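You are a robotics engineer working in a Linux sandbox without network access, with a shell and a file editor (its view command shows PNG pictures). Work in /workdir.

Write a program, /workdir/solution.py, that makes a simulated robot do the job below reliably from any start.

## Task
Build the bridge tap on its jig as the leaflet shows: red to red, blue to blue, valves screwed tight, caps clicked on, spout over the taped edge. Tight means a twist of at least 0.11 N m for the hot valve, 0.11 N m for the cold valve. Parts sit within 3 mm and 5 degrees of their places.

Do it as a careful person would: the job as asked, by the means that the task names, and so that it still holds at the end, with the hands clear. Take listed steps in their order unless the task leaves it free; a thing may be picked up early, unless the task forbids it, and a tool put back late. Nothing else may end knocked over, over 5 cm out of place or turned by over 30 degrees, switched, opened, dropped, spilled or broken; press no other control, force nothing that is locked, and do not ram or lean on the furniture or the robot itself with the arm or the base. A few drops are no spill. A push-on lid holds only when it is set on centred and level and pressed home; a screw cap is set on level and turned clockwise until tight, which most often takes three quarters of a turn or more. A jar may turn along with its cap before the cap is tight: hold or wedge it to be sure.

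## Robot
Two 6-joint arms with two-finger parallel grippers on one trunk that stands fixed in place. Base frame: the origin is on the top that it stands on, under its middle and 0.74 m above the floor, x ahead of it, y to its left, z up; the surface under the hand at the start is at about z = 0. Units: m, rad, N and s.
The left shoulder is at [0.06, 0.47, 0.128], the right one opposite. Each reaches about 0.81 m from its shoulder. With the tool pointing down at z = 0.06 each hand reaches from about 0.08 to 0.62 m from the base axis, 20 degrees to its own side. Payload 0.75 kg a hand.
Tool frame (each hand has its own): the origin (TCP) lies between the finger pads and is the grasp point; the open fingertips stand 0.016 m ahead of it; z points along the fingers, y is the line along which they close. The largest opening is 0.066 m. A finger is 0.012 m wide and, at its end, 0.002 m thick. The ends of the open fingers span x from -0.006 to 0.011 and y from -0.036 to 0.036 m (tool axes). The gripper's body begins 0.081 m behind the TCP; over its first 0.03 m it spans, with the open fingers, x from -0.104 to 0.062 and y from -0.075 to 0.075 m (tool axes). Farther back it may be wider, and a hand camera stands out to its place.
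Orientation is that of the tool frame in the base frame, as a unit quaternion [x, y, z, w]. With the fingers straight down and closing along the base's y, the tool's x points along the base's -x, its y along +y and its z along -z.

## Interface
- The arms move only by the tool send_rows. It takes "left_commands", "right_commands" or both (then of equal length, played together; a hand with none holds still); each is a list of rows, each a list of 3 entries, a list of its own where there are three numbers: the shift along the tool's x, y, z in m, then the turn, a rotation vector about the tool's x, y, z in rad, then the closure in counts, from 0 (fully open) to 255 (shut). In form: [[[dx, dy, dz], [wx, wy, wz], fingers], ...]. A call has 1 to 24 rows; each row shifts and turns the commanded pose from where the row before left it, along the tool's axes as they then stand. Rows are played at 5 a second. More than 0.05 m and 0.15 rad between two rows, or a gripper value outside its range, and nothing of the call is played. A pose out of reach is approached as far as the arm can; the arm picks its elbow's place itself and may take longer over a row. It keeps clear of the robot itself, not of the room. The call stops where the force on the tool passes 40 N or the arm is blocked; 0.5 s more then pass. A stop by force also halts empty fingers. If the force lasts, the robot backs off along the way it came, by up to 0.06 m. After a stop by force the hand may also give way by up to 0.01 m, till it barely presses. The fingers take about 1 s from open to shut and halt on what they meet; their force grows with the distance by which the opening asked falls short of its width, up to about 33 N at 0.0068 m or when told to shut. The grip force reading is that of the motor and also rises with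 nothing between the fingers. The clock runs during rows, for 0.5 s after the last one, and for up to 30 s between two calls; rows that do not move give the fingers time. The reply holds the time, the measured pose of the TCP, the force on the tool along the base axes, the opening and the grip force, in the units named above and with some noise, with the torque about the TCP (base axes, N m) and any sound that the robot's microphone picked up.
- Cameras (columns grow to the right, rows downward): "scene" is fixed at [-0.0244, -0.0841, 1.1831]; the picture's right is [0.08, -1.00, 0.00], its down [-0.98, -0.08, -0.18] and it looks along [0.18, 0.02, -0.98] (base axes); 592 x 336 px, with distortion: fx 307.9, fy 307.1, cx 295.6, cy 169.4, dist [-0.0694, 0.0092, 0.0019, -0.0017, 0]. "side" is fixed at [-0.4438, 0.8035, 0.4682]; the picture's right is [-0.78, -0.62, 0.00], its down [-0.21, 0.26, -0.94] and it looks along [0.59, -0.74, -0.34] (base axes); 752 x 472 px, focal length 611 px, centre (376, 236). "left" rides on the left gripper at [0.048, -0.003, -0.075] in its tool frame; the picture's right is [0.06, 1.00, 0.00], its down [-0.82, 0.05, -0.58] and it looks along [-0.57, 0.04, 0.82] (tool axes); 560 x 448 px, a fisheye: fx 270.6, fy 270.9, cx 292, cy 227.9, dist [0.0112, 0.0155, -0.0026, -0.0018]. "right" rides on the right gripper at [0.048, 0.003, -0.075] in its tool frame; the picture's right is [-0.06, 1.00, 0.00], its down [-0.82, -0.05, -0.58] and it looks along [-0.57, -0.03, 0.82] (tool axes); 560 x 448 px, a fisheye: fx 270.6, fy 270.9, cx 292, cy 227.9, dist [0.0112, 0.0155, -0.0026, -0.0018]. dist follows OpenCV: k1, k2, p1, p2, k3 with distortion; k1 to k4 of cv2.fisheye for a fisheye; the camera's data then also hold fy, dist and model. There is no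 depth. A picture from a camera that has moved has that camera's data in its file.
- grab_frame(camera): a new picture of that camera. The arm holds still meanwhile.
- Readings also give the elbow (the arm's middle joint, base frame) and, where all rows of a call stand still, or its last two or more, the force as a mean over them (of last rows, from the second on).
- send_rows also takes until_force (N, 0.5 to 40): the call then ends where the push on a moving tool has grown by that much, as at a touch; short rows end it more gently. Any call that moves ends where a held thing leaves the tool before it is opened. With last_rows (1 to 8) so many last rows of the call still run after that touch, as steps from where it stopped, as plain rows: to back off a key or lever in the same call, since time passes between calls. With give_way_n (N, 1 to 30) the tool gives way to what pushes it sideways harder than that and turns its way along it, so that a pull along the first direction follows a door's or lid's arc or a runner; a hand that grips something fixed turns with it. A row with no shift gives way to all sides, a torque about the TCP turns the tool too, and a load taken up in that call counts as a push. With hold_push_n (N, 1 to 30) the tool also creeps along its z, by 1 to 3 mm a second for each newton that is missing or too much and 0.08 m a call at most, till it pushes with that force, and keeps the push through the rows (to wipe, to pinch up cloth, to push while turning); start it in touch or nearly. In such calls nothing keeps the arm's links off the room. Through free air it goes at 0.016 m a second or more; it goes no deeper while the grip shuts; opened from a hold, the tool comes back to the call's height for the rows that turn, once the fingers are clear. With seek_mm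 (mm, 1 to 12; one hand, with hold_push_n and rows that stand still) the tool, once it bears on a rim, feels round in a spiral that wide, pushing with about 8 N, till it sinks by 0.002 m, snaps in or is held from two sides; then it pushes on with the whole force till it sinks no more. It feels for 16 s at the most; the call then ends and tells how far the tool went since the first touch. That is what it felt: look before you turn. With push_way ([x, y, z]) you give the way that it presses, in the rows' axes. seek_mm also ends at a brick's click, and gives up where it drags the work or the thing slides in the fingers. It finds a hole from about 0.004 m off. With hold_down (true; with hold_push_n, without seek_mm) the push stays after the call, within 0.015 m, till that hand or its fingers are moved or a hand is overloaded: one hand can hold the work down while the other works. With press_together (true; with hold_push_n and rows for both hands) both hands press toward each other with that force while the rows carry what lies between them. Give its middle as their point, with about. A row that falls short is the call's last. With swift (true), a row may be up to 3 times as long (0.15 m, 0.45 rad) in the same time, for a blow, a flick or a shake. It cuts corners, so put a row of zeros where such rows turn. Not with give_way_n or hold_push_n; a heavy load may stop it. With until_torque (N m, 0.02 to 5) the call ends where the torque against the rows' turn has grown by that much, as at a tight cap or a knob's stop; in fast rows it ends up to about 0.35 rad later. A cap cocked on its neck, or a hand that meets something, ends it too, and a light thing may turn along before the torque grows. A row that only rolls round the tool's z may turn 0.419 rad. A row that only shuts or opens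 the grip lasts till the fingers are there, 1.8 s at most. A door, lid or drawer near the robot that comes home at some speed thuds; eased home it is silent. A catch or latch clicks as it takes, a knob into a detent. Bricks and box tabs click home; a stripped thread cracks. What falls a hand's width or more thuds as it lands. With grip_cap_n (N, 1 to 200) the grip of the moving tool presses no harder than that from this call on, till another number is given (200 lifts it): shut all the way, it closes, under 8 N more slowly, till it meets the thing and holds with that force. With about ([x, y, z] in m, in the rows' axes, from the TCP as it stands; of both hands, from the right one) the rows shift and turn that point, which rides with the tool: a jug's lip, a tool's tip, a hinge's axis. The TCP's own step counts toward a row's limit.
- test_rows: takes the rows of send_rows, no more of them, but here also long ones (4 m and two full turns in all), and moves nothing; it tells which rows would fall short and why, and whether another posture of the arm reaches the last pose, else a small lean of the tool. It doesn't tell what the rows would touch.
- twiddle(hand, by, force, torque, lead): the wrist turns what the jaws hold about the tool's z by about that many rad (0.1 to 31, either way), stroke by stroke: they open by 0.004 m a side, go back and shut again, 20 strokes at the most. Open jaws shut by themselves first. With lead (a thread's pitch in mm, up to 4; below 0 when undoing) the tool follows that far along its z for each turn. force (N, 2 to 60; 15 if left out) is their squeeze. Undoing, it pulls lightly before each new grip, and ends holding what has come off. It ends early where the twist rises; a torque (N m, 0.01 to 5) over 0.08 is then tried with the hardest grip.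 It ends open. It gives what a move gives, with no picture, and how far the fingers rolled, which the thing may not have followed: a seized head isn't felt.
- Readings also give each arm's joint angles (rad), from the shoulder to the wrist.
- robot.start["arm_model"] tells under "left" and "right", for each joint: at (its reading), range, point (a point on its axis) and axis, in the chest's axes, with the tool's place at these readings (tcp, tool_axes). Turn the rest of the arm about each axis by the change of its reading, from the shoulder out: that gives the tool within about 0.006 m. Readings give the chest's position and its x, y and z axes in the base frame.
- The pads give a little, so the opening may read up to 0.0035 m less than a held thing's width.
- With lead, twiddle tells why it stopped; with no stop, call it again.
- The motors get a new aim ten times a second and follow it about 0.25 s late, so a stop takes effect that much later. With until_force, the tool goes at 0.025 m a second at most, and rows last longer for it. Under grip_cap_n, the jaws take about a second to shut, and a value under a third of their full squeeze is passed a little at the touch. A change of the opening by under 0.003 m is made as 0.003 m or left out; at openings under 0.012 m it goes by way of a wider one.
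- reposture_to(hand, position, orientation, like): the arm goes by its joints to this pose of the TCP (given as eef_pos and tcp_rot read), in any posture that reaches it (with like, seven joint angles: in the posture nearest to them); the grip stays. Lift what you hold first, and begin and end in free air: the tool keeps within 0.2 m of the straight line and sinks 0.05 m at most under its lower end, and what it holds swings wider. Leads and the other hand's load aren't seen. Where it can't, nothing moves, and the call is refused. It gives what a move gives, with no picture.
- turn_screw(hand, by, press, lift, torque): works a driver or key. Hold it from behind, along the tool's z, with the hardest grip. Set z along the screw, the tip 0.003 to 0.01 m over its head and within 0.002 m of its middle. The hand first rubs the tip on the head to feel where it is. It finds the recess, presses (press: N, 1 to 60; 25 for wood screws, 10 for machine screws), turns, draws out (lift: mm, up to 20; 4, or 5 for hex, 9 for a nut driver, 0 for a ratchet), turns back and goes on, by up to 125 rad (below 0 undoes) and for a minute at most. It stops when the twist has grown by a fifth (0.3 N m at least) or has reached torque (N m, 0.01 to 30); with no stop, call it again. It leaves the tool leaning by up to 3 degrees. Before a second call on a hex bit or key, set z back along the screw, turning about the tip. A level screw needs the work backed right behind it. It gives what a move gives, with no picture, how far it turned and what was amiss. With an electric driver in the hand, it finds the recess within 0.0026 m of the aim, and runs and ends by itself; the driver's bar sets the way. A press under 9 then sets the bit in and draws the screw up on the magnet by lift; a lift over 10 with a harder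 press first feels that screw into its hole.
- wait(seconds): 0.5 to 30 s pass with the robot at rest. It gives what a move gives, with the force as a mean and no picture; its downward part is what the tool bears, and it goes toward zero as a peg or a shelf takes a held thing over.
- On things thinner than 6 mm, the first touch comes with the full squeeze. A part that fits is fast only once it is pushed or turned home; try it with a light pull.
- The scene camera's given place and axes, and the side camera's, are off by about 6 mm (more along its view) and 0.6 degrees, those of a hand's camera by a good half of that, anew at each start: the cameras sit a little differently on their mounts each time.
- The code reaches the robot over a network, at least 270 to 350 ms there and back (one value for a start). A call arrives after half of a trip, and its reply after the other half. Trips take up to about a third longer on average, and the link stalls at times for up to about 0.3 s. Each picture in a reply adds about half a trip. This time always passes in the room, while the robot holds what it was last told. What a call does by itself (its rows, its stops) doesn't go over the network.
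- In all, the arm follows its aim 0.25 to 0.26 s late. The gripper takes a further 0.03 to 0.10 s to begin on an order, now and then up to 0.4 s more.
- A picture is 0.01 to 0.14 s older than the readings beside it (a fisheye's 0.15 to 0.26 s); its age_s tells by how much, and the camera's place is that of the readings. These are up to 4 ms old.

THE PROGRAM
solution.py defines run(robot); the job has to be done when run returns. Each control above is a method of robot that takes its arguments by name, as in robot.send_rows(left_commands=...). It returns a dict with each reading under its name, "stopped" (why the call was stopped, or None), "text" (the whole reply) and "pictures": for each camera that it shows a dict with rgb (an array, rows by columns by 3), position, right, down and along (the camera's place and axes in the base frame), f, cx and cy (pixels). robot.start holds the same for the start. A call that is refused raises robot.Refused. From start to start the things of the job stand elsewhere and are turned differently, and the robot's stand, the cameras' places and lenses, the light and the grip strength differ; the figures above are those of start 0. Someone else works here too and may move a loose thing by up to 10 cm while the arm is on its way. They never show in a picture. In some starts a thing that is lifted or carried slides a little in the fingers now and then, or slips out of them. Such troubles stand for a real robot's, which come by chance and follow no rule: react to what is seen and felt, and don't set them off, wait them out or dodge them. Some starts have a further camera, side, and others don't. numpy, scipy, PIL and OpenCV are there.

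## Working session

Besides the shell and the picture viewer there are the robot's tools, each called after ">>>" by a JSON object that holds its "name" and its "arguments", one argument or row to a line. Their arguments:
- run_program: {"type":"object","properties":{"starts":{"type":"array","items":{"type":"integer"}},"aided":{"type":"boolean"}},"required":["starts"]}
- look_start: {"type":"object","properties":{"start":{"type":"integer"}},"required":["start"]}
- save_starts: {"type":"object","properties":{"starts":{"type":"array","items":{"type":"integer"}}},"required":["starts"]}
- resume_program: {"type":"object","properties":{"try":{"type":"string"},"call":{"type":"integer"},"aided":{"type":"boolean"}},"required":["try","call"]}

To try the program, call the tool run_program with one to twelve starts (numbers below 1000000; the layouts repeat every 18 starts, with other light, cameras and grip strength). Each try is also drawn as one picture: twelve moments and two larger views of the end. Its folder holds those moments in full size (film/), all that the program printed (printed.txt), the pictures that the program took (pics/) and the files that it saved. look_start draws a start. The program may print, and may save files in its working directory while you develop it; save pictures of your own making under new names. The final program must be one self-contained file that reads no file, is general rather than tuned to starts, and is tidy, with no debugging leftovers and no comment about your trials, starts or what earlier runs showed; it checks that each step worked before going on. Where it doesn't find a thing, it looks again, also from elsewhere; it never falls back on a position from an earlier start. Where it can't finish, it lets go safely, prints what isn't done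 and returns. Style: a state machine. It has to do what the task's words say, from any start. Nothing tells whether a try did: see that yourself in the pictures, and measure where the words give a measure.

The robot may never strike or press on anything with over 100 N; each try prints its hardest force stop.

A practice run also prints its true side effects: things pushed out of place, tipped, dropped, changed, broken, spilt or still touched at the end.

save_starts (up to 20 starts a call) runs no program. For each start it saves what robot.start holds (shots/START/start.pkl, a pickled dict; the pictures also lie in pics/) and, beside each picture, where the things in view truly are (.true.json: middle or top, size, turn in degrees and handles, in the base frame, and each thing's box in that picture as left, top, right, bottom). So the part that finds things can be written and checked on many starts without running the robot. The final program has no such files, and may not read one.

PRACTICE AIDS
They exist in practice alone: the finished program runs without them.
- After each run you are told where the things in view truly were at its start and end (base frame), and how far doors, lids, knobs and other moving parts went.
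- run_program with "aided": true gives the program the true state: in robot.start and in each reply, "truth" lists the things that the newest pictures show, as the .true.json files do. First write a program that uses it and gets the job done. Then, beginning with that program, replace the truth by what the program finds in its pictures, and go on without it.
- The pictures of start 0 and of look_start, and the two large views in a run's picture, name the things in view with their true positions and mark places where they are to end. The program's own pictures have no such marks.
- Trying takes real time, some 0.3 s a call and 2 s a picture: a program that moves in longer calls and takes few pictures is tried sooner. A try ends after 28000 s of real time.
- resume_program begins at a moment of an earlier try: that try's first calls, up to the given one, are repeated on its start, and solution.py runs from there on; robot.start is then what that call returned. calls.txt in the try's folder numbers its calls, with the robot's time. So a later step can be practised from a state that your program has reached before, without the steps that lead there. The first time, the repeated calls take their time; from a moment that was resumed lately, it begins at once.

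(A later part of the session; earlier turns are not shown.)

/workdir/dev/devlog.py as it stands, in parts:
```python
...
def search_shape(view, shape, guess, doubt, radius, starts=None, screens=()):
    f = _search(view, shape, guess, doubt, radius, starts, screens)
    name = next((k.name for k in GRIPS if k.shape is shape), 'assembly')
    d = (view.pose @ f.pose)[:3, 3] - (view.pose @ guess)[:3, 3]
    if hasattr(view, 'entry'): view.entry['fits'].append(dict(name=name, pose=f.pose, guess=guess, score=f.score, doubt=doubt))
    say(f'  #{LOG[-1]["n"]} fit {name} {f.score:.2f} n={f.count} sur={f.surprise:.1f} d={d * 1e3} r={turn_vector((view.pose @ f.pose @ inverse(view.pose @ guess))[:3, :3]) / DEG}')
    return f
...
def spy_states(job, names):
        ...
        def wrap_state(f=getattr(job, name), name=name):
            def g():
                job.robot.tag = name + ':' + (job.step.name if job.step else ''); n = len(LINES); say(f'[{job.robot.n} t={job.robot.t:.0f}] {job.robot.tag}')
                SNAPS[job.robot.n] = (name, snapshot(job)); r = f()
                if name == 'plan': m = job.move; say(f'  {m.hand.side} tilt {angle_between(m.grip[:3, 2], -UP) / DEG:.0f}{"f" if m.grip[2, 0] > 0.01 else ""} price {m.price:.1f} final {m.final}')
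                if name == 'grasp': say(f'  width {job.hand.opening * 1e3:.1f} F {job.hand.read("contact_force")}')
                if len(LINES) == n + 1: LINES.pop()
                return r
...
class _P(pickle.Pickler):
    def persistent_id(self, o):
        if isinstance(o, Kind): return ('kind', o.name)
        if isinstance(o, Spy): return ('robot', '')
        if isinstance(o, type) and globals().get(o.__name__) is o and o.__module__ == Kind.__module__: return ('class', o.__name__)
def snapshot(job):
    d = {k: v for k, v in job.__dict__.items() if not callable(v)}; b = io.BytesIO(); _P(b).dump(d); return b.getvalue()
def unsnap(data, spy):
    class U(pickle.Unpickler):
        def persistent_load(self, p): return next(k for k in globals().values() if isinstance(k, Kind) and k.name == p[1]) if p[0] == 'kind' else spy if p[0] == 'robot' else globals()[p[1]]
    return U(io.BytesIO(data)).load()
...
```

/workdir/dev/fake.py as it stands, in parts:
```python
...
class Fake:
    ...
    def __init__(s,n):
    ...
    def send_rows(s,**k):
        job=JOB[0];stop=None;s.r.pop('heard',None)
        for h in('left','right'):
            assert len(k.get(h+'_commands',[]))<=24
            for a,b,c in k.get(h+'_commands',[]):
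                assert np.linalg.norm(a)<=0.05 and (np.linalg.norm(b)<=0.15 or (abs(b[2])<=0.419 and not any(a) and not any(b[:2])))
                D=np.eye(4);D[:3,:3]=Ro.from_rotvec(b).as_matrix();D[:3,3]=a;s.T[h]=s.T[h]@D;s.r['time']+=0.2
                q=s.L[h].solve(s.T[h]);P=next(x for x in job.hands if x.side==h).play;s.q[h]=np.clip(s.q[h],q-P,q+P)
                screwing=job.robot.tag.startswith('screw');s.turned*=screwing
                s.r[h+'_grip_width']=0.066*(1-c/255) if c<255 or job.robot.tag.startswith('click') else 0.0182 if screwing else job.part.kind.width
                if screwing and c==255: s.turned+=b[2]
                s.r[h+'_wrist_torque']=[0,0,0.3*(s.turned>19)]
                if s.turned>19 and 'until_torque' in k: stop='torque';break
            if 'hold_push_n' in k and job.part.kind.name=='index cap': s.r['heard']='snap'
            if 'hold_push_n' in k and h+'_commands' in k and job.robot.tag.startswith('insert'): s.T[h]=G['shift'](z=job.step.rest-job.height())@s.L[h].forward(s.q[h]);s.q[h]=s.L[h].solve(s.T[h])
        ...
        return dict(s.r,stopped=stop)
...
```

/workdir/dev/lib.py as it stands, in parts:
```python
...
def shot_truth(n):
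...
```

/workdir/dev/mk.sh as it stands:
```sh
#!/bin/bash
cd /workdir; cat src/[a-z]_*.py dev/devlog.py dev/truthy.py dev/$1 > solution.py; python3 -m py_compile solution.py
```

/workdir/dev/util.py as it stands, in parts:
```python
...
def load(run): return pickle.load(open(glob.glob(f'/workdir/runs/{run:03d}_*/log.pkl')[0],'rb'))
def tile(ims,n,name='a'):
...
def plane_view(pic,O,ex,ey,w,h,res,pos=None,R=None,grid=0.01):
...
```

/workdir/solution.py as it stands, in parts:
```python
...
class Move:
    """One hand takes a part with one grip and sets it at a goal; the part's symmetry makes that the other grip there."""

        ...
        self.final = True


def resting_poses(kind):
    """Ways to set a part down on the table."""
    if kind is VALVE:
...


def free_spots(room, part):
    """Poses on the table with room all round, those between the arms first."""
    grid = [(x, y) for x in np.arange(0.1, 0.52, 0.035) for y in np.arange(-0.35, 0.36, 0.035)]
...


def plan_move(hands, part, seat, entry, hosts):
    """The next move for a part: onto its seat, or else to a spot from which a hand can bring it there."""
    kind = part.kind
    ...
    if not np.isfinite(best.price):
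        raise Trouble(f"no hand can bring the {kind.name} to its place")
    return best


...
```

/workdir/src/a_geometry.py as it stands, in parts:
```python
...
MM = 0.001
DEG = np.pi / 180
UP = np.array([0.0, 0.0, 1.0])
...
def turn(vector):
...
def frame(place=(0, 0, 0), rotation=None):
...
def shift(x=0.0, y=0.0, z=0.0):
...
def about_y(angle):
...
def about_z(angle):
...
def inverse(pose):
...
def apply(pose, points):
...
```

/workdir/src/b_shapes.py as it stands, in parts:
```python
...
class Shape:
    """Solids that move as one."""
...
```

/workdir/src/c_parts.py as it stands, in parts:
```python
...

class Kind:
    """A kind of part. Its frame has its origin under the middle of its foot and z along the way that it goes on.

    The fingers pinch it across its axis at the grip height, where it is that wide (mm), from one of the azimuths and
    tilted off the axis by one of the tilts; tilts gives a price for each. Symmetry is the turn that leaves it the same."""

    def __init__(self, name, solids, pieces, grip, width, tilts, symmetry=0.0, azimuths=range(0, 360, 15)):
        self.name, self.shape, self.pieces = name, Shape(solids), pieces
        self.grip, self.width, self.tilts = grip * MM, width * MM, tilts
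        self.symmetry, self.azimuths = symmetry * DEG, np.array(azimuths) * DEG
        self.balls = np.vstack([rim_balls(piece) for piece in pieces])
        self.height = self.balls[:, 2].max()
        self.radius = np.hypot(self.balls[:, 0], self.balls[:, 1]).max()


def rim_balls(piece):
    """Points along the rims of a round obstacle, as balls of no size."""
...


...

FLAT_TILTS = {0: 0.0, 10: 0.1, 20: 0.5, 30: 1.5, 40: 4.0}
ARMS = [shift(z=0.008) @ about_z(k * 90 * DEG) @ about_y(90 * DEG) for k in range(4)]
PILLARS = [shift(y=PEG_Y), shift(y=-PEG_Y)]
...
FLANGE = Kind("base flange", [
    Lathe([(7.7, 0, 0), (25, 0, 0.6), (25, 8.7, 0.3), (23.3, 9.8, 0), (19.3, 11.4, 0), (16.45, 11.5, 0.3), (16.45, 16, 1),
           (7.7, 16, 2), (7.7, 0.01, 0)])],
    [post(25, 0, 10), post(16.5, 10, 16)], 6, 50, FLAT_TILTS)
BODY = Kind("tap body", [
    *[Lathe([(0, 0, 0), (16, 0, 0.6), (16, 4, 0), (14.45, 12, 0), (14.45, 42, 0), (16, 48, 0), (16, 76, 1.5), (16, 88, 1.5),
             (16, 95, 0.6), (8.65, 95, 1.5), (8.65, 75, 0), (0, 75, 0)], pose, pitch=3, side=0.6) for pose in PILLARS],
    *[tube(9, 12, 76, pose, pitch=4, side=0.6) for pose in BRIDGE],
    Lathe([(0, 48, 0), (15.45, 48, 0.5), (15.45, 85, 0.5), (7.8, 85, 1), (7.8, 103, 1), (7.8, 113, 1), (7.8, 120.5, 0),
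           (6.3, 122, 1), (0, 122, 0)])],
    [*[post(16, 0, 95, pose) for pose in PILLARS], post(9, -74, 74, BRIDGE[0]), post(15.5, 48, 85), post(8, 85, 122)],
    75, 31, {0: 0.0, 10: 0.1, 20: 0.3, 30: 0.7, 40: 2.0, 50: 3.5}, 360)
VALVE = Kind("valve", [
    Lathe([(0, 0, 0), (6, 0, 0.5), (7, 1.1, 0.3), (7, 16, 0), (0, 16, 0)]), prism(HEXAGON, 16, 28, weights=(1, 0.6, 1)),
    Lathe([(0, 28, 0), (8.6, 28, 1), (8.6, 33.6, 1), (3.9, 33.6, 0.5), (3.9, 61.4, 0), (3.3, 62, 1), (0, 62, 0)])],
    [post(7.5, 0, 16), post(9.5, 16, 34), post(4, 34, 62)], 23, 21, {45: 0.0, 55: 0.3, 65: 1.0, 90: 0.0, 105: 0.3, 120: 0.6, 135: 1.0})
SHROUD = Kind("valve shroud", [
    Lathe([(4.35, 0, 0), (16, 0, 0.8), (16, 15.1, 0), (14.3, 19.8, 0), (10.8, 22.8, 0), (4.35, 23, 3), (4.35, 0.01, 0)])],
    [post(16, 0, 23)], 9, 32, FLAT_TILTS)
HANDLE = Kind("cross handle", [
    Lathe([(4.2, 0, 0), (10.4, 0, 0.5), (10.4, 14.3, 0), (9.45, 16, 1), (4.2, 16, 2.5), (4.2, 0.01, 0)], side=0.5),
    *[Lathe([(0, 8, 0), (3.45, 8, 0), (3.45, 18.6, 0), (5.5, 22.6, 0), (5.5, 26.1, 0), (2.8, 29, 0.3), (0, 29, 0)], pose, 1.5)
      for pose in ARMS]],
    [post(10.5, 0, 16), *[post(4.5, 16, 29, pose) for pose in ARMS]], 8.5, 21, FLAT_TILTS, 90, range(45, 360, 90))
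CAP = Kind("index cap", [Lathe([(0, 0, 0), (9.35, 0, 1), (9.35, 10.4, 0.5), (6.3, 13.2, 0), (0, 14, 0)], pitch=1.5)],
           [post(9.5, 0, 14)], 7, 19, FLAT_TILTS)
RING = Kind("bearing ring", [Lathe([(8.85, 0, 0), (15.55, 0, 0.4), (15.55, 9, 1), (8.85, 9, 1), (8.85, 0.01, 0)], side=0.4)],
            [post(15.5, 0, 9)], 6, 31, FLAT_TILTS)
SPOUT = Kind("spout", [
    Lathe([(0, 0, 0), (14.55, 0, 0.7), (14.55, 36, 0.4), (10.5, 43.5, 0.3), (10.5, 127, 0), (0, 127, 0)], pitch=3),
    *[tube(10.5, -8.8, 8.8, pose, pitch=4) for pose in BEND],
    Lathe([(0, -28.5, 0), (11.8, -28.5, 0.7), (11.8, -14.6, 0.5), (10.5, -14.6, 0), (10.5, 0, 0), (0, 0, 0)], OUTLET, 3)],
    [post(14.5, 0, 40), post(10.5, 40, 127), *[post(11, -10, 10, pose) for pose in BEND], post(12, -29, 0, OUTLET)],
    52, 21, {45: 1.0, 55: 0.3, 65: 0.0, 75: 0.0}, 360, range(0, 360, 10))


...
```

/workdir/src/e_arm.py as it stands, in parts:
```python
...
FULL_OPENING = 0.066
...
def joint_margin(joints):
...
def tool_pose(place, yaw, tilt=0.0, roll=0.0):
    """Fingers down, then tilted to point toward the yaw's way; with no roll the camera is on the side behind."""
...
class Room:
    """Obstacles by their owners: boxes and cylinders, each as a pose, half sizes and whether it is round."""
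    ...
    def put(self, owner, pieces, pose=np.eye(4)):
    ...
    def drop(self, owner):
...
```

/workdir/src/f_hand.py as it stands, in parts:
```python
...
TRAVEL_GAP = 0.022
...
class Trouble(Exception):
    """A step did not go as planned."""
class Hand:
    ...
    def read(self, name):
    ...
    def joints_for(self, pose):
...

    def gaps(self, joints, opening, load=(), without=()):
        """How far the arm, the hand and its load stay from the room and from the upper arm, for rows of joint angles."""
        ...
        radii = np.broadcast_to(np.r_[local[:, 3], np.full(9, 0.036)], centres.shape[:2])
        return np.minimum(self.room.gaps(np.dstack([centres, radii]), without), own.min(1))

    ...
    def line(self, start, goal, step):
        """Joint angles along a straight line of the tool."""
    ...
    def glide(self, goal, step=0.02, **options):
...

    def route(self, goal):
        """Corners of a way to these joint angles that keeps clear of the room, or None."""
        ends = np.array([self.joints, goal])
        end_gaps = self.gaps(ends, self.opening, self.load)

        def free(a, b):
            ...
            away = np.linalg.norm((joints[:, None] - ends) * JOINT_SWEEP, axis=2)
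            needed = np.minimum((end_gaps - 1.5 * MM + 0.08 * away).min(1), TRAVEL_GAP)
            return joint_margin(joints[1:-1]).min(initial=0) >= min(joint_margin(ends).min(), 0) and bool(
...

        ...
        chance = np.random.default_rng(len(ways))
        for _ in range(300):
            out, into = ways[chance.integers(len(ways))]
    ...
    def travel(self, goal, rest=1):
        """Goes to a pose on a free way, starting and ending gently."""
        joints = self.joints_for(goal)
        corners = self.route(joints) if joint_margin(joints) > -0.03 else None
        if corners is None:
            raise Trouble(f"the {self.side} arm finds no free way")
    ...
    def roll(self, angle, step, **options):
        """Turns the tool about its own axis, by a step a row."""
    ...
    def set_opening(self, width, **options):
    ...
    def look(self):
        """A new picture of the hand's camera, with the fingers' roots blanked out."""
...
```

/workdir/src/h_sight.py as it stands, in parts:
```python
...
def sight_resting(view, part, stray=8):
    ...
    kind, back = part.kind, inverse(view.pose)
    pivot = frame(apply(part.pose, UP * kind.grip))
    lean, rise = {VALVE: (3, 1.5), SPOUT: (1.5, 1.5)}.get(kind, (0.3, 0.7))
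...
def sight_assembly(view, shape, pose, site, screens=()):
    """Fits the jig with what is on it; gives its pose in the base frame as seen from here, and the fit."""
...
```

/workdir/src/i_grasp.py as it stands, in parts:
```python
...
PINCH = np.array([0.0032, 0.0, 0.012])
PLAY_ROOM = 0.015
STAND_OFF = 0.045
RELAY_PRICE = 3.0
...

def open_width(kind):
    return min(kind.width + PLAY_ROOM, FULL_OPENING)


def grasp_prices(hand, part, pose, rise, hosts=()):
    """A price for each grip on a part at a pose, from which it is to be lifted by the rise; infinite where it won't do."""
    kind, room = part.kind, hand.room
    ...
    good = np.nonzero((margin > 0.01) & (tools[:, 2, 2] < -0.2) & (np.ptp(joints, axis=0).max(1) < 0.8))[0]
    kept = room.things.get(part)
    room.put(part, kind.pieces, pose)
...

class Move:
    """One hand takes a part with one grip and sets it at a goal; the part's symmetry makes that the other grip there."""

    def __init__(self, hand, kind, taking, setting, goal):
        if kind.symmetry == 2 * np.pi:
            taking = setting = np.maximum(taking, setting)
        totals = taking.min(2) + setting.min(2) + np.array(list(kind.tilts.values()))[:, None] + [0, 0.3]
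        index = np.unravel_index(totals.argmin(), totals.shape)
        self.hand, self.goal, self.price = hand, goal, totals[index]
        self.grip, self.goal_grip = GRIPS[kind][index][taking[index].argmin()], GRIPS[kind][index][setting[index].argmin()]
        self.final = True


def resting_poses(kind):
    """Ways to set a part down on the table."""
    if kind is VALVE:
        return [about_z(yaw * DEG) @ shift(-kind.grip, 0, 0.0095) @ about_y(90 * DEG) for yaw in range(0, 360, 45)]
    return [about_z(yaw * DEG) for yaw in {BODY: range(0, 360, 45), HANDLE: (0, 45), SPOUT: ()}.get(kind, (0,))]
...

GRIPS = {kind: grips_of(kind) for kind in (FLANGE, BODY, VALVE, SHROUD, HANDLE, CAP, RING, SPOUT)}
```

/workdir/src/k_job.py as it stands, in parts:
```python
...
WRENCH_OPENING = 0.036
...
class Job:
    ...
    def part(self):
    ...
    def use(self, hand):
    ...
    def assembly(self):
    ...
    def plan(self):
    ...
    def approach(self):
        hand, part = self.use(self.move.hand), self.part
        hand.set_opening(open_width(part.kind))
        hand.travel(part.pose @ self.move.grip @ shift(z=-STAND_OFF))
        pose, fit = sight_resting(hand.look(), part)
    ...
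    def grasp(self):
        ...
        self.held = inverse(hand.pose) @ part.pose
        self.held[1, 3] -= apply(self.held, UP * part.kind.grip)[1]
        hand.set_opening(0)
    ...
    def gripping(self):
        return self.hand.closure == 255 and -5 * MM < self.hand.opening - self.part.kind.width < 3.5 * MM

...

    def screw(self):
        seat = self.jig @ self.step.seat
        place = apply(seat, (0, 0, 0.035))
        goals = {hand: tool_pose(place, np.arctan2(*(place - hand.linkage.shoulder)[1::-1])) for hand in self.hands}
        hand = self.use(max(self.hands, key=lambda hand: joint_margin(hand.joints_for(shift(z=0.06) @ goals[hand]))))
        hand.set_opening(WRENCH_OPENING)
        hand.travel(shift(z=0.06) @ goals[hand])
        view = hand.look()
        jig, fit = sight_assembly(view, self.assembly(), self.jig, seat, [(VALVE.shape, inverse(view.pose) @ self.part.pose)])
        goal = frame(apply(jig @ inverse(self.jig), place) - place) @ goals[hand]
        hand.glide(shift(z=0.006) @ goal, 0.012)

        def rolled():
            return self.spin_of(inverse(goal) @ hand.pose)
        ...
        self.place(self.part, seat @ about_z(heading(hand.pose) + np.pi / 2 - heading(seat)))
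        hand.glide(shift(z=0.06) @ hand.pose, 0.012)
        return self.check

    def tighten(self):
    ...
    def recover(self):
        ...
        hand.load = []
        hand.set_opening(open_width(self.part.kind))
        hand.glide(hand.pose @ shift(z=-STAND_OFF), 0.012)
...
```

```bash
cd /workdir && python3 - <<'E'
p='/workdir/src/k_job.py';s=open(p).read()
a=s.index("    def screw(self):");b=s.index("        def rolled():")
s=s[:a]+'''    def screw(self):
        seat = self.jig @ self.step.seat
        place = apply(seat, (0, 0, 0.035))
        hand, goal, way_out = plan_descent(self.hands, place, WRENCH_OPENING)
        self.use(hand).set_opening(WRENCH_OPENING)
        hand.travel(way_out @ goal)
        view = hand.look()
        jig, fit = sight_assembly(view, self.assembly(), self.jig, seat, [(VALVE.shape, inverse(view.pose) @ self.part.pose)])
        goal = frame(apply(jig @ inverse(self.jig), place) - place) @ goal
        hand.glide(shift(z=0.006) @ goal, 0.012)

'''+s[b:]
s=s.replace('''        hand.glide(shift(z=0.06) @ hand.pose, 0.012)
        return self.check
''','''        hand.roll(-rolled(), 0.41)
        hand.glide(shift(z=0.006) @ goal, 0.012, rest=0)
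        hand.glide(way_out @ goal, 0.012)
        return self.check
''')
open(p,'w').write(s)
p='/workdir/src/i_grasp.py';s=open(p).read()
s=s.replace('''GRIPS = {''','''def plan_descent(hands, place, opening):
    """A hand that reaches a place with its fingers straight down, its pose there, and a shift that takes it clear."""
    plans = []
    for hand in hands:
        outward = np.arctan2(*(place - hand.linkage.shoulder)[1::-1])
        for swing in (0, -25 * DEG, 25 * DEG):
            goal = tool_pose(place, outward + swing)
            for back, up in ((0, 0.055), (0.02, 0.05), (0.04, 0.04), (0.05, 0.025), (0.06, 0.012)):
                way_out = frame(turn(UP * (outward + swing)) @ [-back, 0, up])
                path = hand.line(shift(z=0.006) @ goal, way_out @ goal, 0.005)
                margin, gap = joint_margin(path).min(), hand.gaps(path, opening).min()
                if margin > 0 and gap > 0:
                    plans.append((min(margin, 0.3) + 10 * min(gap, 0.005) - back - 0.1 * abs(swing), hand, goal, way_out))
    if not plans:
        raise Trouble("no hand reaches the part from above")
    return max(plans, key=lambda plan: plan[0])[1:]


GRIPS = {''')
open(p,'w').write(s)
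E
dev/mk.sh aided.py; export OMP_NUM_THREADS=1 OPENBLAS_NUM_THREADS=1; for s in 3 5 6 7 8 9 10 11 13 14 15 16 17; do echo $s; done | xargs -P2 -I{} sh -c 'echo {} $(python3 dev/fake.py {} | sort | uniq -c)'
```

```text
3 1 cpu 19
5 1 cpu 19
7 1 cpu 17
8 1 cpu 5 5 valve (red): no hand can bring the valve to its place
9 1 cpu 23
6 5 bearing ring: the left arm finds no free way 1 cpu 49
10 1 cpu 18
11 1 cpu 19
14 1 cpu 16
15 1 cpu 18
13 1 cpu 42 5 index cap (blue): the right arm finds no free way
16 1 cpu 5 5 valve (red): no hand can bring the valve to its place
17 1 cpu 18
```

```bash
cd /workdir && export OMP_NUM_THREADS=1 OPENBLAS_NUM_THREADS=1; for s in 8 16 6 13; do python3 dev/fake.py $s >/dev/null; echo == $s; grep ^jig /tmp/trace.txt | cut -c1-30; grep -m1 -B9 TROUBLE /tmp/trace.txt | cut -c1-150;  grep -m1 SEARCH /tmp/trace.txt; done
```

```text
== 8
jig [289.8  -7.1   0. ] [0. 0.
  #123 fit assembly 0.80 n=100 sur=0.0 d=[0. 0. 0.] r=[0. 0. 0.]
  #123 fit tap body 0.80 n=100 sur=0.0 d=[0. 0. 0.] r=[0. 0. 0.]
  #123 fit tap body 0.80 n=100 sur=0.0 d=[0. 0. 0.] r=[0. 0. 0.]
  #123 fit tap body 0.80 n=100 sur=0.0 d=[0. 0. 0.] r=[0. 0. 0.]
  #123 fit tap body 0.80 n=100 sur=0.0 d=[0. 0. 0.] r=[0. 0. 0.]
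  #123 fit tap body 0.80 n=100 sur=0.0 d=[0. 0. 0.] r=[0. 0. 0.]
  #123 fit tap body 0.80 n=100 sur=0.0 d=[0. 0. 0.] r=[0. 0. 0.]
  TRUTH tap body [405. 318.  61.] [0.0, 0.122] yaw 81.0 tilt 0 seen [-0. -0.  0. -0.  0.  0.]
[123 t=162] plan:valve (red)
  TROUBLE no hand can bring the valve to its place
  SEARCH [('hot valve', [0.211, -0.092, 0.01], [0.0, 0.019], -98.0, 90), ('cold valve', [0.441, -0.172, 0.01], [0.0, 0.019], -136.0, 90)]
== 16
jig [332.5  -1.1   0. ] [0. 0.
  #118 fit assembly 0.80 n=100 sur=0.0 d=[0. 0. 0.] r=[0. 0. 0.]
  #118 fit tap body 0.80 n=100 sur=0.0 d=[0. 0. 0.] r=[0. 0. 0.]
  #118 fit tap body 0.80 n=100 sur=0.0 d=[0. 0. 0.] r=[0. 0. 0.]
  #118 fit tap body 0.80 n=100 sur=0.0 d=[0. 0. 0.] r=[0. 0. 0.]
  #118 fit tap body 0.80 n=100 sur=0.0 d=[0. 0. 0.] r=[0. 0. 0.]
  #118 fit tap body 0.80 n=100 sur=0.0 d=[0. 0. 0.] r=[0. 0. 0.]
  #118 fit tap body 0.80 n=100 sur=0.0 d=[0. 0. 0.] r=[0. 0. 0.]
  TRUTH tap body [432. 278.  61.] [0.0, 0.122] yaw 128.0 tilt 0 seen [ 0.  0. -0.  0.  0. -0.]
[118 t=151] plan:valve (red)
  TROUBLE no hand can bring the valve to its place
  SEARCH [('hot valve', [0.368, -0.164, 0.01], [0.0, 0.019], 174.0, 90), ('cold valve', [0.506, -0.075, 0.01], [0.0, 0.019], -79.0, 90)]
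== 6
jig [272.8  58.6   0. ] [0. 0.
  foot-seat [-0.1 -0.   2.1] lean 0.2
[371 t=481] check:index cap (blue)
  #372 fit assembly 0.80 n=100 sur=0.0 d=[0. 0. 0.] r=[0. 0. 0.]
  #372 fit index cap 0.80 n=100 sur=0.0 d=[0. 0. 0.] r=[0. 0. 0.]
  #372 fit index cap 0.80 n=100 sur=0.0 d=[0. 0. 0.] r=[0. 0. 0.]
  TRUTH blue index cap [164. 111.   7.] [0.0, 0.014] yaw 140.0 tilt 0 seen [ 0.  0.  0. -0. -0.  0.]
[372 t=481] plan:bearing ring
  left tilt 0 price 0.4 final True
[372 t=481] approach:bearing ring
  TROUBLE the left arm finds no free way
  SEARCH [('bearing ring', [0.17, -0.06, 0.005], [0.0, 0.009], -23.0, 0)]
== 13
jig [331.2  12.6   0. ] [0. 0.
  foot-seat [ 0.1 -0.4  2.3] lean 1.9
[345 t=457] check:index cap (red)
  #346 fit assembly 0.80 n=100 sur=0.0 d=[0. 0. 0.] r=[0. 0. 0.]
  #346 fit index cap 0.80 n=100 sur=0.0 d=[0. 0. 0.] r=[0. 0. 0.]
  #346 fit index cap 0.80 n=100 sur=0.0 d=[0. 0. 0.] r=[0. 0. 0.]
  TRUTH blue index cap [253. -74.   7.] [0.0, 0.014] yaw -48.0 tilt 0 seen [ 0.  0. -0.  0. -0.  0.]
[346 t=457] plan:index cap (blue)
  right tilt 10f price 1.7 final True
[346 t=457] approach:index cap (blue)
  TROUBLE the right arm finds no free way
  SEARCH [('red index cap', [0.244, -0.176, 0.007], [0.0, 0.014], 49.0, 0), ('blue index cap', [0.253, -0.074, 0.007], [0.0, 0.014], -48.0, 0)]
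```

```bash
cd /workdir && python3 - <<'E'
p='/workdir/src/f_hand.py';s=open(p).read()
s=s.replace('''    def route(self, goal):
        """Corners of a way to these joint angles that keeps clear of the room, or None."""
''','''    def route(self, goal, care):
        """Corners of a way to these joint angles that keeps clear of the room, the farther the more care, or None."""
''')
s=s.replace("needed = np.minimum((end_gaps - 1.5 * MM + 0.08 * away).min(1), TRAVEL_GAP)","needed = np.minimum((end_gaps * care - 1.5 * MM + 0.08 * care * away).min(1), TRAVEL_GAP * care)")
s=s.replace('''        corners = self.route(joints) if joint_margin(joints) > -0.03 else None
''','''        cares = (1.0, 0.6, 0.35) if joint_margin(joints) > -0.03 else ()
        corners = next(filter(None, (self.route(joints, care) for care in cares)), None)
''')
s=s.replace("for _ in range(300):","for _ in range(120):")
s=s.replace("needed = np.minimum((end_gaps * care - 1.5 * MM","needed = np.minimum((np.minimum(end_gaps * care, end_gaps) - 1.5 * MM")
open(p,'w').write(s)

p='/workdir/src/i_grasp.py';s=open(p).read()
s=s.replace("PLAY_ROOM = 0.015\n","PLAY_ROOMS = {0.015: 0.0, 0.008: 1.0, 0.004: 3.0}\n")
s=s.replace('''def open_width(kind):
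    return min(kind.width + PLAY_ROOM, FULL_OPENING)


def grasp_prices(hand, part, pose, rise, hosts=()):
''','''def grasp_prices(hand, part, pose, rise, hosts=()):
''')
a=s.index("    kept = room.things.get(part)");b=s.index("class Move:")
s=s[:a]+'''    prices = np.full((len(PLAY_ROOMS), len(tools)), np.inf)
    kept = room.things.get(part)
    room.put(part, kind.pieces, pose)
    for k, (play_room, extra) in enumerate(PLAY_ROOMS.items()):
        opening = kind.width + play_room
        clear = good[hand.gaps(joints[0, good], opening, without=[part]) > 0]
        clear = clear[hand.gaps(joints[0, clear], kind.width + max(PLAY_ROOMS), only=[part]) > 0]
        clear = clear[hand.gaps(joints[2, clear], opening, without=[part]) > 0]
        gaps = np.min([hand.gaps(joints[i, clear], opening, without=(part, "table", *hosts)) for i in (0, 1)], axis=0)
        prices[k, clear] = (2.5 * np.exp(-margin[clear] / 0.12) + 3 * np.exp(-gaps / 0.006) + 0.1 * np.abs(joints[0, clear, 5])
                            + 0.2 * np.abs(joints[0, clear, 3]) + 12 * np.square(tools[clear, 2, 1]) + extra
                            + np.where(gaps > 0, 0, np.inf))
        if prices.min() < 2:
            break
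    room.drop(part)
    if kept:
        room.things[part] = kept
    return prices.reshape(-1, *grips.shape[:3])


'''+s[b:]
a=s.index("    def __init__(self, hand, kind, taking, setting, goal):");b=s.index("def resting_poses")
s=s[:a]+'''    def __init__(self, hand, kind, taking, setting, goal):
        start, end = taking.min(0), setting.min(0)
        if kind.symmetry == 2 * np.pi:
            start = end = np.maximum(start, end)
        totals = start.min(2) + end.min(2) + np.array(list(kind.tilts.values()))[:, None] + [0, 0.3]
        index = np.unravel_index(totals.argmin(), totals.shape)
        first, last = (*index, start[index].argmin()), (*index, end[index].argmin())
        self.hand, self.goal, self.price, self.final = hand, goal, totals[index], True
        self.grip, self.goal_grip = GRIPS[kind][first], GRIPS[kind][last]
        self.opening, self.goal_opening = (kind.width + list(PLAY_ROOMS)[prices[(slice(None), *at)].argmin()]
                                           for prices, at in ((taking, first), (setting, last)))


'''+s[b:]
open(p,'w').write(s)

p='/workdir/src/f_hand.py';s=open(p).read()
s=s.replace("def gaps(self, joints, opening, load=(), without=()):","def gaps(self, joints, opening, load=(), without=(), only=None):")
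s=s.replace("        return np.minimum(self.room.gaps(np.dstack([centres, radii]), without), own.min(1))","        without = without if only is None else [owner for owner in self.room.things if owner not in only]\n        return np.minimum(self.room.gaps(np.dstack([centres, radii]), without), own.min(1))")
open(p,'w').write(s)
p='/workdir/src/k_job.py';s=open(p).read()
s=s.replace('''        hand.set_opening(open_width(part.kind))
        hand.travel(part.pose''','''        hand.set_opening(self.move.opening)
        hand.travel(part.pose''')
s=s.replace("hand.set_opening(open_width(part.kind))","hand.set_opening(self.move.goal_opening)").replace("hand.set_opening(open_width(self.part.kind))","hand.set_opening(self.move.opening)")
open(p,'w').write(s)
E
dev/mk.sh aided.py; export OMP_NUM_THREADS=1 OPENBLAS_NUM_THREADS=1; for s in 6 8 13 16; do echo $s; done | xargs -P2 -I{} sh -c 'echo {} $(python3 dev/fake.py {} | sort | uniq -c)'
```

```text
8 1 cpu 5 5 valve (red): no hand can bring the valve to its place
13 1 cpu 21
6 1 cpu 27
16 1 cpu 5 5 valve (red): no hand can bring the valve to its place
```

```bash
cd /workdir/dev && cat > t15.py <<'E'
from lib import *
ims=[]
for s in (8,16):
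    st=pickle.load(open(f'/workdir/shots/{s}/start.pkl','rb'));p=st['pictures']['scene']
    ims.append(plane_view(p,(0.3,-0.1,0.01),(0,-1,0),(-1,0,0),600,500,0.0008,grid=0))
    print([(t['name'],t['centre'][:2]) for t in shot_truth(s) if t['centre'][1]<0.05 and t['centre'][1]>-0.35])
tile(ims,2)
E
python3 t15.py
```

```text
[('valve shroud', [0.128, 0.035]), ('cross handle', [0.138, -0.222]), ('valve shroud', [0.146, -0.026]), ('cross handle', [0.03, -0.264]), ('bearing ring', [0.123, -0.099]), ('hot valve', [0.211, -0.092]), ('red index cap', [0.337, -0.195]), ('cold valve', [0.441, -0.172]), ('blue index cap', [0.207, -0.22]), ('parts board', [0.395, -0.337])]
[('base flange', [0.478, 0.028]), ('valve shroud', [0.133, -0.125]), ('cross handle', [0.242, -0.272]), ('cross handle', [0.248, -0.178]), ('bearing ring', [0.201, 0.027]), ('swan-neck spout', [0.412, -0.345]), ('hot valve', [0.368, -0.164]), ('cold valve', [0.506, -0.075]), ('parts board', [0.43, -0.29])]
```

View /workdir/my/a.png

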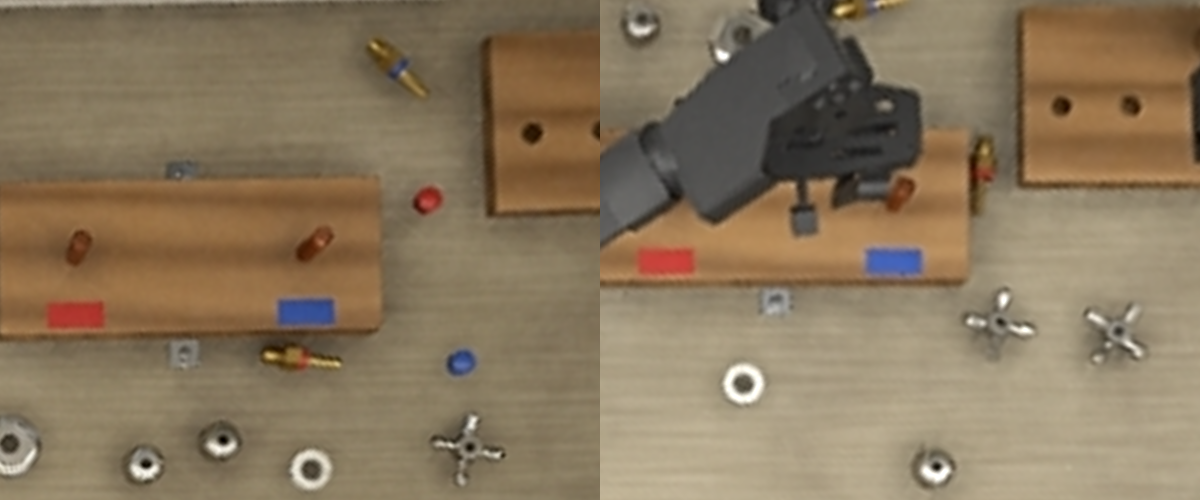

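```bash
cd /workdir && python3 - <<'E'
p='src/c_parts.py';s=open(p).read()
a=s.index('class Kind:');b=s.index('def rim_balls')
s=s[:a]+'''class Kind:
    """A kind of part. Its frame has its origin under the middle of its foot and z along the way that it goes on.

    Its symmetry is the least turn about z that leaves it the same, in degrees; 0 for a round part."""

    def __init__(self, name, solids, pieces, symmetry=0):
        self.name, self.shape, self.pieces, self.symmetry = name, Shape(solids), pieces, symmetry * DEG
        self.balls = np.vstack([rim_balls(piece) for piece in pieces])
        self.height = self.balls[:, 2].max()
        self.radius = np.hypot(self.balls[:, 0], self.balls[:, 1]).max()
        self.middle = UP * self.height / 2


'''+s[b:]
s=s.replace("FLAT_TILTS = {0: 0.0, 10: 0.1, 20: 0.5, 30: 1.5, 40: 4.0}\n","")
s=s.replace(", 6, 50, FLAT_TILTS)",")").replace(""",
    75, 31, {0: 0.0, 10: 0.1, 20: 0.3, 30: 0.7, 40: 2.0, 50: 3.5}, 360)""",", 360)").replace(", 23, 21, {45: 0.0, 55: 0.3, 65: 1.0, 90: 0.0, 105: 0.3, 120: 0.6, 135: 1.0})",")")
s=s.replace(", 9, 32, FLAT_TILTS)",")").replace(", 8.5, 21, FLAT_TILTS, 90, range(45, 360, 90))",", 90)").replace(", 7, 19, FLAT_TILTS)",")").replace(", 6, 31, FLAT_TILTS)",")")
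s=s.replace(""",
    52, 21, {45: 1.0, 55: 0.3, 65: 0.0, 75: 0.0}, 360, range(0, 360, 10))""",",\n    360)")
open(p,'w').write(s)
p='src/h_sight.py';s=open(p).read()
s=s.replace("apply(part.pose, UP * kind.grip)","apply(part.pose, kind.middle)")
open(p,'w').write(s)
E
cat > src/i_grasp.py <<'E'


# ---------------------------------------------------------------- choosing a hand, a grasp and a way

PINCH = np.array([0.0032, 0.0, 0.012])
PLAY_ROOMS = {0.015: 0.0, 0.008: 1.0, 0.004: 3.0}
STAND_OFF = 0.045
RELAY_PRICE = 3.0


class Pinch:
    """A way to hold a part: across its axis, at a height where it is that wide (mm).

    The fingers come from one of the azimuths, tilted off the axis by one of the tilts, each of which has a price.
    The grips are the tool's poses in the part's frame, by tilt, by the side that the camera is on, and by azimuth."""

    def __init__(self, height, width, tilts, azimuths=range(0, 360, 15)):
        self.height, self.width = height * MM, width * MM
        self.prices = np.array(list(tilts.values()))[:, None] + [0, 0.3]
        self.grips = np.array([[[tool_pose(UP * MM * (height + 4 * (height < 12) * np.sin(tilt * DEG)), azimuth * DEG, tilt * DEG, roll)
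                                 @ frame(-PINCH) for azimuth in azimuths] for roll in (0, np.pi)] for tilt in tilts])


FLAT_TILTS = {0: 0.0, 10: 0.1, 20: 0.5, 30: 1.5, 40: 4.0}
PINCHES = {
    FLANGE: [Pinch(6, 50, FLAT_TILTS)],
    BODY: [Pinch(75, 31, {0: 0.0, 10: 0.1, 20: 0.3, 30: 0.7, 40: 2.0, 50: 3.5})],
    VALVE: [Pinch(23, 21, {45: 0.0, 55: 0.3, 65: 1.0, 90: 0.0, 105: 0.3, 120: 0.6, 135: 1.0}),
            Pinch(46, 7.8, {60: 4.0, 75: 3.5, 90: 3.0, 105: 3.5, 120: 4.0}, range(0, 360, 8))],
    SHROUD: [Pinch(9, 32, FLAT_TILTS)],
    HANDLE: [Pinch(8.5, 21, FLAT_TILTS, range(45, 360, 90))],
    CAP: [Pinch(7, 19, FLAT_TILTS)],
    RING: [Pinch(6, 31, FLAT_TILTS)],
    SPOUT: [Pinch(52, 21, {45: 1.0, 55: 0.3, 65: 0.0, 75: 0.0}, range(0, 360, 10))]}


def grasp_prices(hand, part, pinch, pose, rise=0.04, hosts=()):
    """Prices by play room and grip for a part at a pose, from which it is lifted by the rise; infinite where it won't do."""
    room = hand.room
    tools = pose @ pinch.grips.reshape(-1, 4, 4)
    joints = hand.joints_for(np.array([tools, shift(z=rise) @ tools, tools @ shift(z=-STAND_OFF)]))
    margin = joint_margin(joints).min(0)
    good = np.nonzero((margin > 0.01) & (tools[:, 2, 2] < -0.2) & (np.ptp(joints, axis=0).max(1) < 0.8))[0]
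    alone = Room()
    alone.put(part, part.kind.pieces, pose)
    good = good[hand.gaps(joints[0, good], pinch.width + max(PLAY_ROOMS), room=alone) > 0]
    prices = np.full((len(PLAY_ROOMS), len(tools)), np.inf)
    for k, (play_room, extra) in enumerate(PLAY_ROOMS.items()):
        opening, clear = pinch.width + play_room, good
        for i in (0, 2):
            clear = clear[hand.gaps(joints[i, clear], opening, without=[part]) > 0]
        gaps = np.min([hand.gaps(joints[i, clear], opening, without=(part, "table", *hosts)) for i in (0, 1)], axis=0)
        prices[k, clear] = (2.5 * np.exp(-margin[clear] / 0.12) + 3 * np.exp(-gaps / 0.006) + np.where(gaps > 0, extra, np.inf)
                            + np.abs(joints[0, clear]) @ [0, 0, 0, 0.2, 0, 0.1] + 12 * np.square(tools[clear, 2, 1]))
        if prices.min() < 2:
            break
    return prices.reshape(-1, *pinch.grips.shape[:3])


class Move:
    """One hand takes a part with one grip and sets it at a goal; the part's symmetry makes that the other grip there."""

    def __init__(self, hand, kind, pinch, taking, setting, goal, final=True):
        start, end = taking.min(0), setting.min(0)
        if kind.symmetry == 2 * np.pi:
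            start = end = np.maximum(start, end)
        totals = start.min(2) + end.min(2) + pinch.prices
        index = np.unravel_index(totals.argmin(), totals.shape)
        first, last = (*index, start[index].argmin()), (*index, end[index].argmin())
        self.hand, self.pinch, self.goal, self.price, self.final = hand, pinch, goal, totals[index], final
        self.grip, self.goal_grip = pinch.grips[first], pinch.grips[last]
        self.opening, self.goal_opening = (pinch.width + list(PLAY_ROOMS)[prices[(slice(None), *at)].argmin()]
                                           for prices, at in ((taking, first), (setting, last)))


def cheapest(moves):
    return min(moves, key=lambda move: move.price)


def resting_poses(kind):
    """Ways to set a part down on the table."""
    if kind is VALVE:
        return [about_z(yaw * DEG) @ shift(-0.03, 0, 0.0095) @ about_y(90 * DEG) for yaw in range(0, 360, 45)]
    return [about_z(yaw * DEG) for yaw in {BODY: range(0, 360, 45), HANDLE: (0, 45), SPOUT: ()}.get(kind, (0,))]


def free_spots(room, part):
    """Poses on the table with room all round, those between the arms first."""
    grid = [(x, y) for x in np.arange(0.1, 0.52, 0.035) for y in np.arange(-0.35, 0.36, 0.035)]
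    poses = np.array([shift(x, y) @ rest for x, y in grid for rest in resting_poses(part.kind)]).reshape(-1, 4, 4)
    balls = part.kind.balls
    points = balls[:, :3] @ poses[:, :3, :3].transpose(0, 2, 1) + poses[:, None, :3, 3]
    gaps = room.gaps(np.dstack([points, np.zeros(points.shape[:2])]), (part, "table"))
    far = np.hypot(poses[:, 0, 3] - 0.06, np.abs(poses[:, 1, 3]) + 0.47)
    return [poses[i] for i in np.argsort(far - 2 * gaps) if gaps[i] > 0.022]


def plan_move(hands, part, seat, entry, hosts):
    """The next move for a part: onto its seat, or else to a spot from which a hand can bring it there."""
    kind, pinches = part.kind, PINCHES[part.kind]
    main = pinches[0]
    taking = {(hand, pinch): grasp_prices(hand, part, pinch, part.pose) for hand in hands for pinch in pinches}
    seating = {hand: grasp_prices(hand, part, main, seat, entry + 0.03, hosts) for hand in hands}
    best = cheapest(Move(hand, kind, main, taking[hand, main], seating[hand], seat) for hand in hands)
    least = RELAY_PRICE + min((prices.min((0, 3)) + pinch.prices).min() for (_, pinch), prices in taking.items()) \
        + min((prices.min((0, 3)) + main.prices).min() for prices in seating.values())
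    ways = [way for way, prices in taking.items() if np.isfinite(prices).any()]
    for count, spot in enumerate(free_spots(hands[0].room, part)[:400] if best.price > least + 1 else ()):
        there = {(hand, pinch): grasp_prices(hand, part, pinch, spot) for hand, pinch in taking if pinch is main or (hand, pinch) in ways}
        first = cheapest(Move(hand, kind, pinch, taking[hand, pinch], there[hand, pinch], spot, False) for hand, pinch in ways)
        first.price += RELAY_PRICE + cheapest(Move(hand, kind, main, there[hand, main], seating[hand], seat) for hand in hands).price
        best = cheapest([best, first])
        if best.price < least + 1.5 + 0.03 * count:
            break
    if not np.isfinite(best.price):
        raise Trouble(f"no hand can bring the {kind.name} to its place")
    return best


def plan_descent(hands, place, opening):
    """A hand that reaches a place with its fingers straight down, its pose there, and a shift that takes it clear."""
    plans = []
    for hand in hands:
        outward = np.arctan2(*(place - hand.linkage.shoulder)[1::-1])
        for swing in (0, -25 * DEG, 25 * DEG):
            goal = tool_pose(place, outward + swing)
            for back, up in ((0, 0.055), (0.02, 0.05), (0.04, 0.04), (0.05, 0.025), (0.06, 0.012)):
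                way_out = frame(turn(UP * (outward + swing)) @ [-back, 0, up])
                path = hand.line(shift(z=0.006) @ goal, way_out @ goal, 0.005)
                margin, gap = joint_margin(path).min(), hand.gaps(path, opening).min()
                if margin > 0 and gap > 0:
                    plans.append((min(margin, 0.3) + 10 * min(gap, 0.005) - back - 0.1 * abs(swing), hand, goal, way_out))
    if not plans:
        raise Trouble("no hand reaches the part from above")
    return max(plans, key=lambda plan: plan[0])[1:]
E
python3 - <<'E'
p='/workdir/src/f_hand.py';s=open(p).read()
s=s.replace("def gaps(self, joints, opening, load=(), without=(), only=None):","def gaps(self, joints, opening, load=(), without=(), room=None):")
s=s.replace("        without = without if only is None else [owner for owner in self.room.things if owner not in only]\n        return np.minimum(self.room.gaps(","        return np.minimum((room or self.room).gaps(")
open(p,'w').write(s)
p='/workdir/src/k_job.py';s=open(p).read()
s=s.replace("UP * part.kind.grip","UP * self.move.pinch.height").replace("self.part.kind.width","self.move.pinch.width")
open(p,'w').write(s)
p='/workdir/dev/devlog.py';s=open(p).read()
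s=s.replace("for k in GRIPS if","for k in PINCHES if")
s=s.replace("        if isinstance(o, Spy): return ('robot', '')\n","        if isinstance(o, Spy): return ('robot', '')\n        if isinstance(o, Pinch): return next(('pinch', k.name, v.index(o)) for k, v in PINCHES.items() if o in v)\n")
s=s.replace("        def persistent_load(self, p): return next(k for k in globals().values() if isinstance(k, Kind) and k.name == p[1]) if p[0] == 'kind' else","        def persistent_load(self, p): return next(k if p[0] == 'kind' else PINCHES[k][p[2]] for k in PINCHES if k.name == p[1]) if p[0] in ('kind', 'pinch') else")
s=s.replace("price {m.price:.1f} final {m.final}","price {m.price:.1f} final {m.final} w {m.pinch.width * 1e3:.0f}+{(m.opening - m.pinch.width) * 1e3:.0f}")
open(p,'w').write(s)
p='/workdir/dev/fake.py';s=open(p).read()
s=s.replace("job.part.kind.width","job.move.pinch.width")
open(p,'w').write(s)
E
dev/mk.sh aided.py; export OMP_NUM_THREADS=1 OPENBLAS_NUM_THREADS=1; for s in 8 16; do python3 dev/fake.py $s | sort | uniq -c; grep -A1 "plan:valve (" /tmp/trace.txt | grep price; done
```

```text
      1 cpu 19
  left tilt 90 price 10.4 final False w 8+15
  left tilt 45 price 0.8 final True w 21+15
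  right tilt 65f price 2.1 final True w 21+15
      1 cpu 24
  right tilt 90f price 15.7 final False w 8+4
  right tilt 55 price 1.2 final True w 21+15
  right tilt 55 price 1.2 final True w 21+15
```

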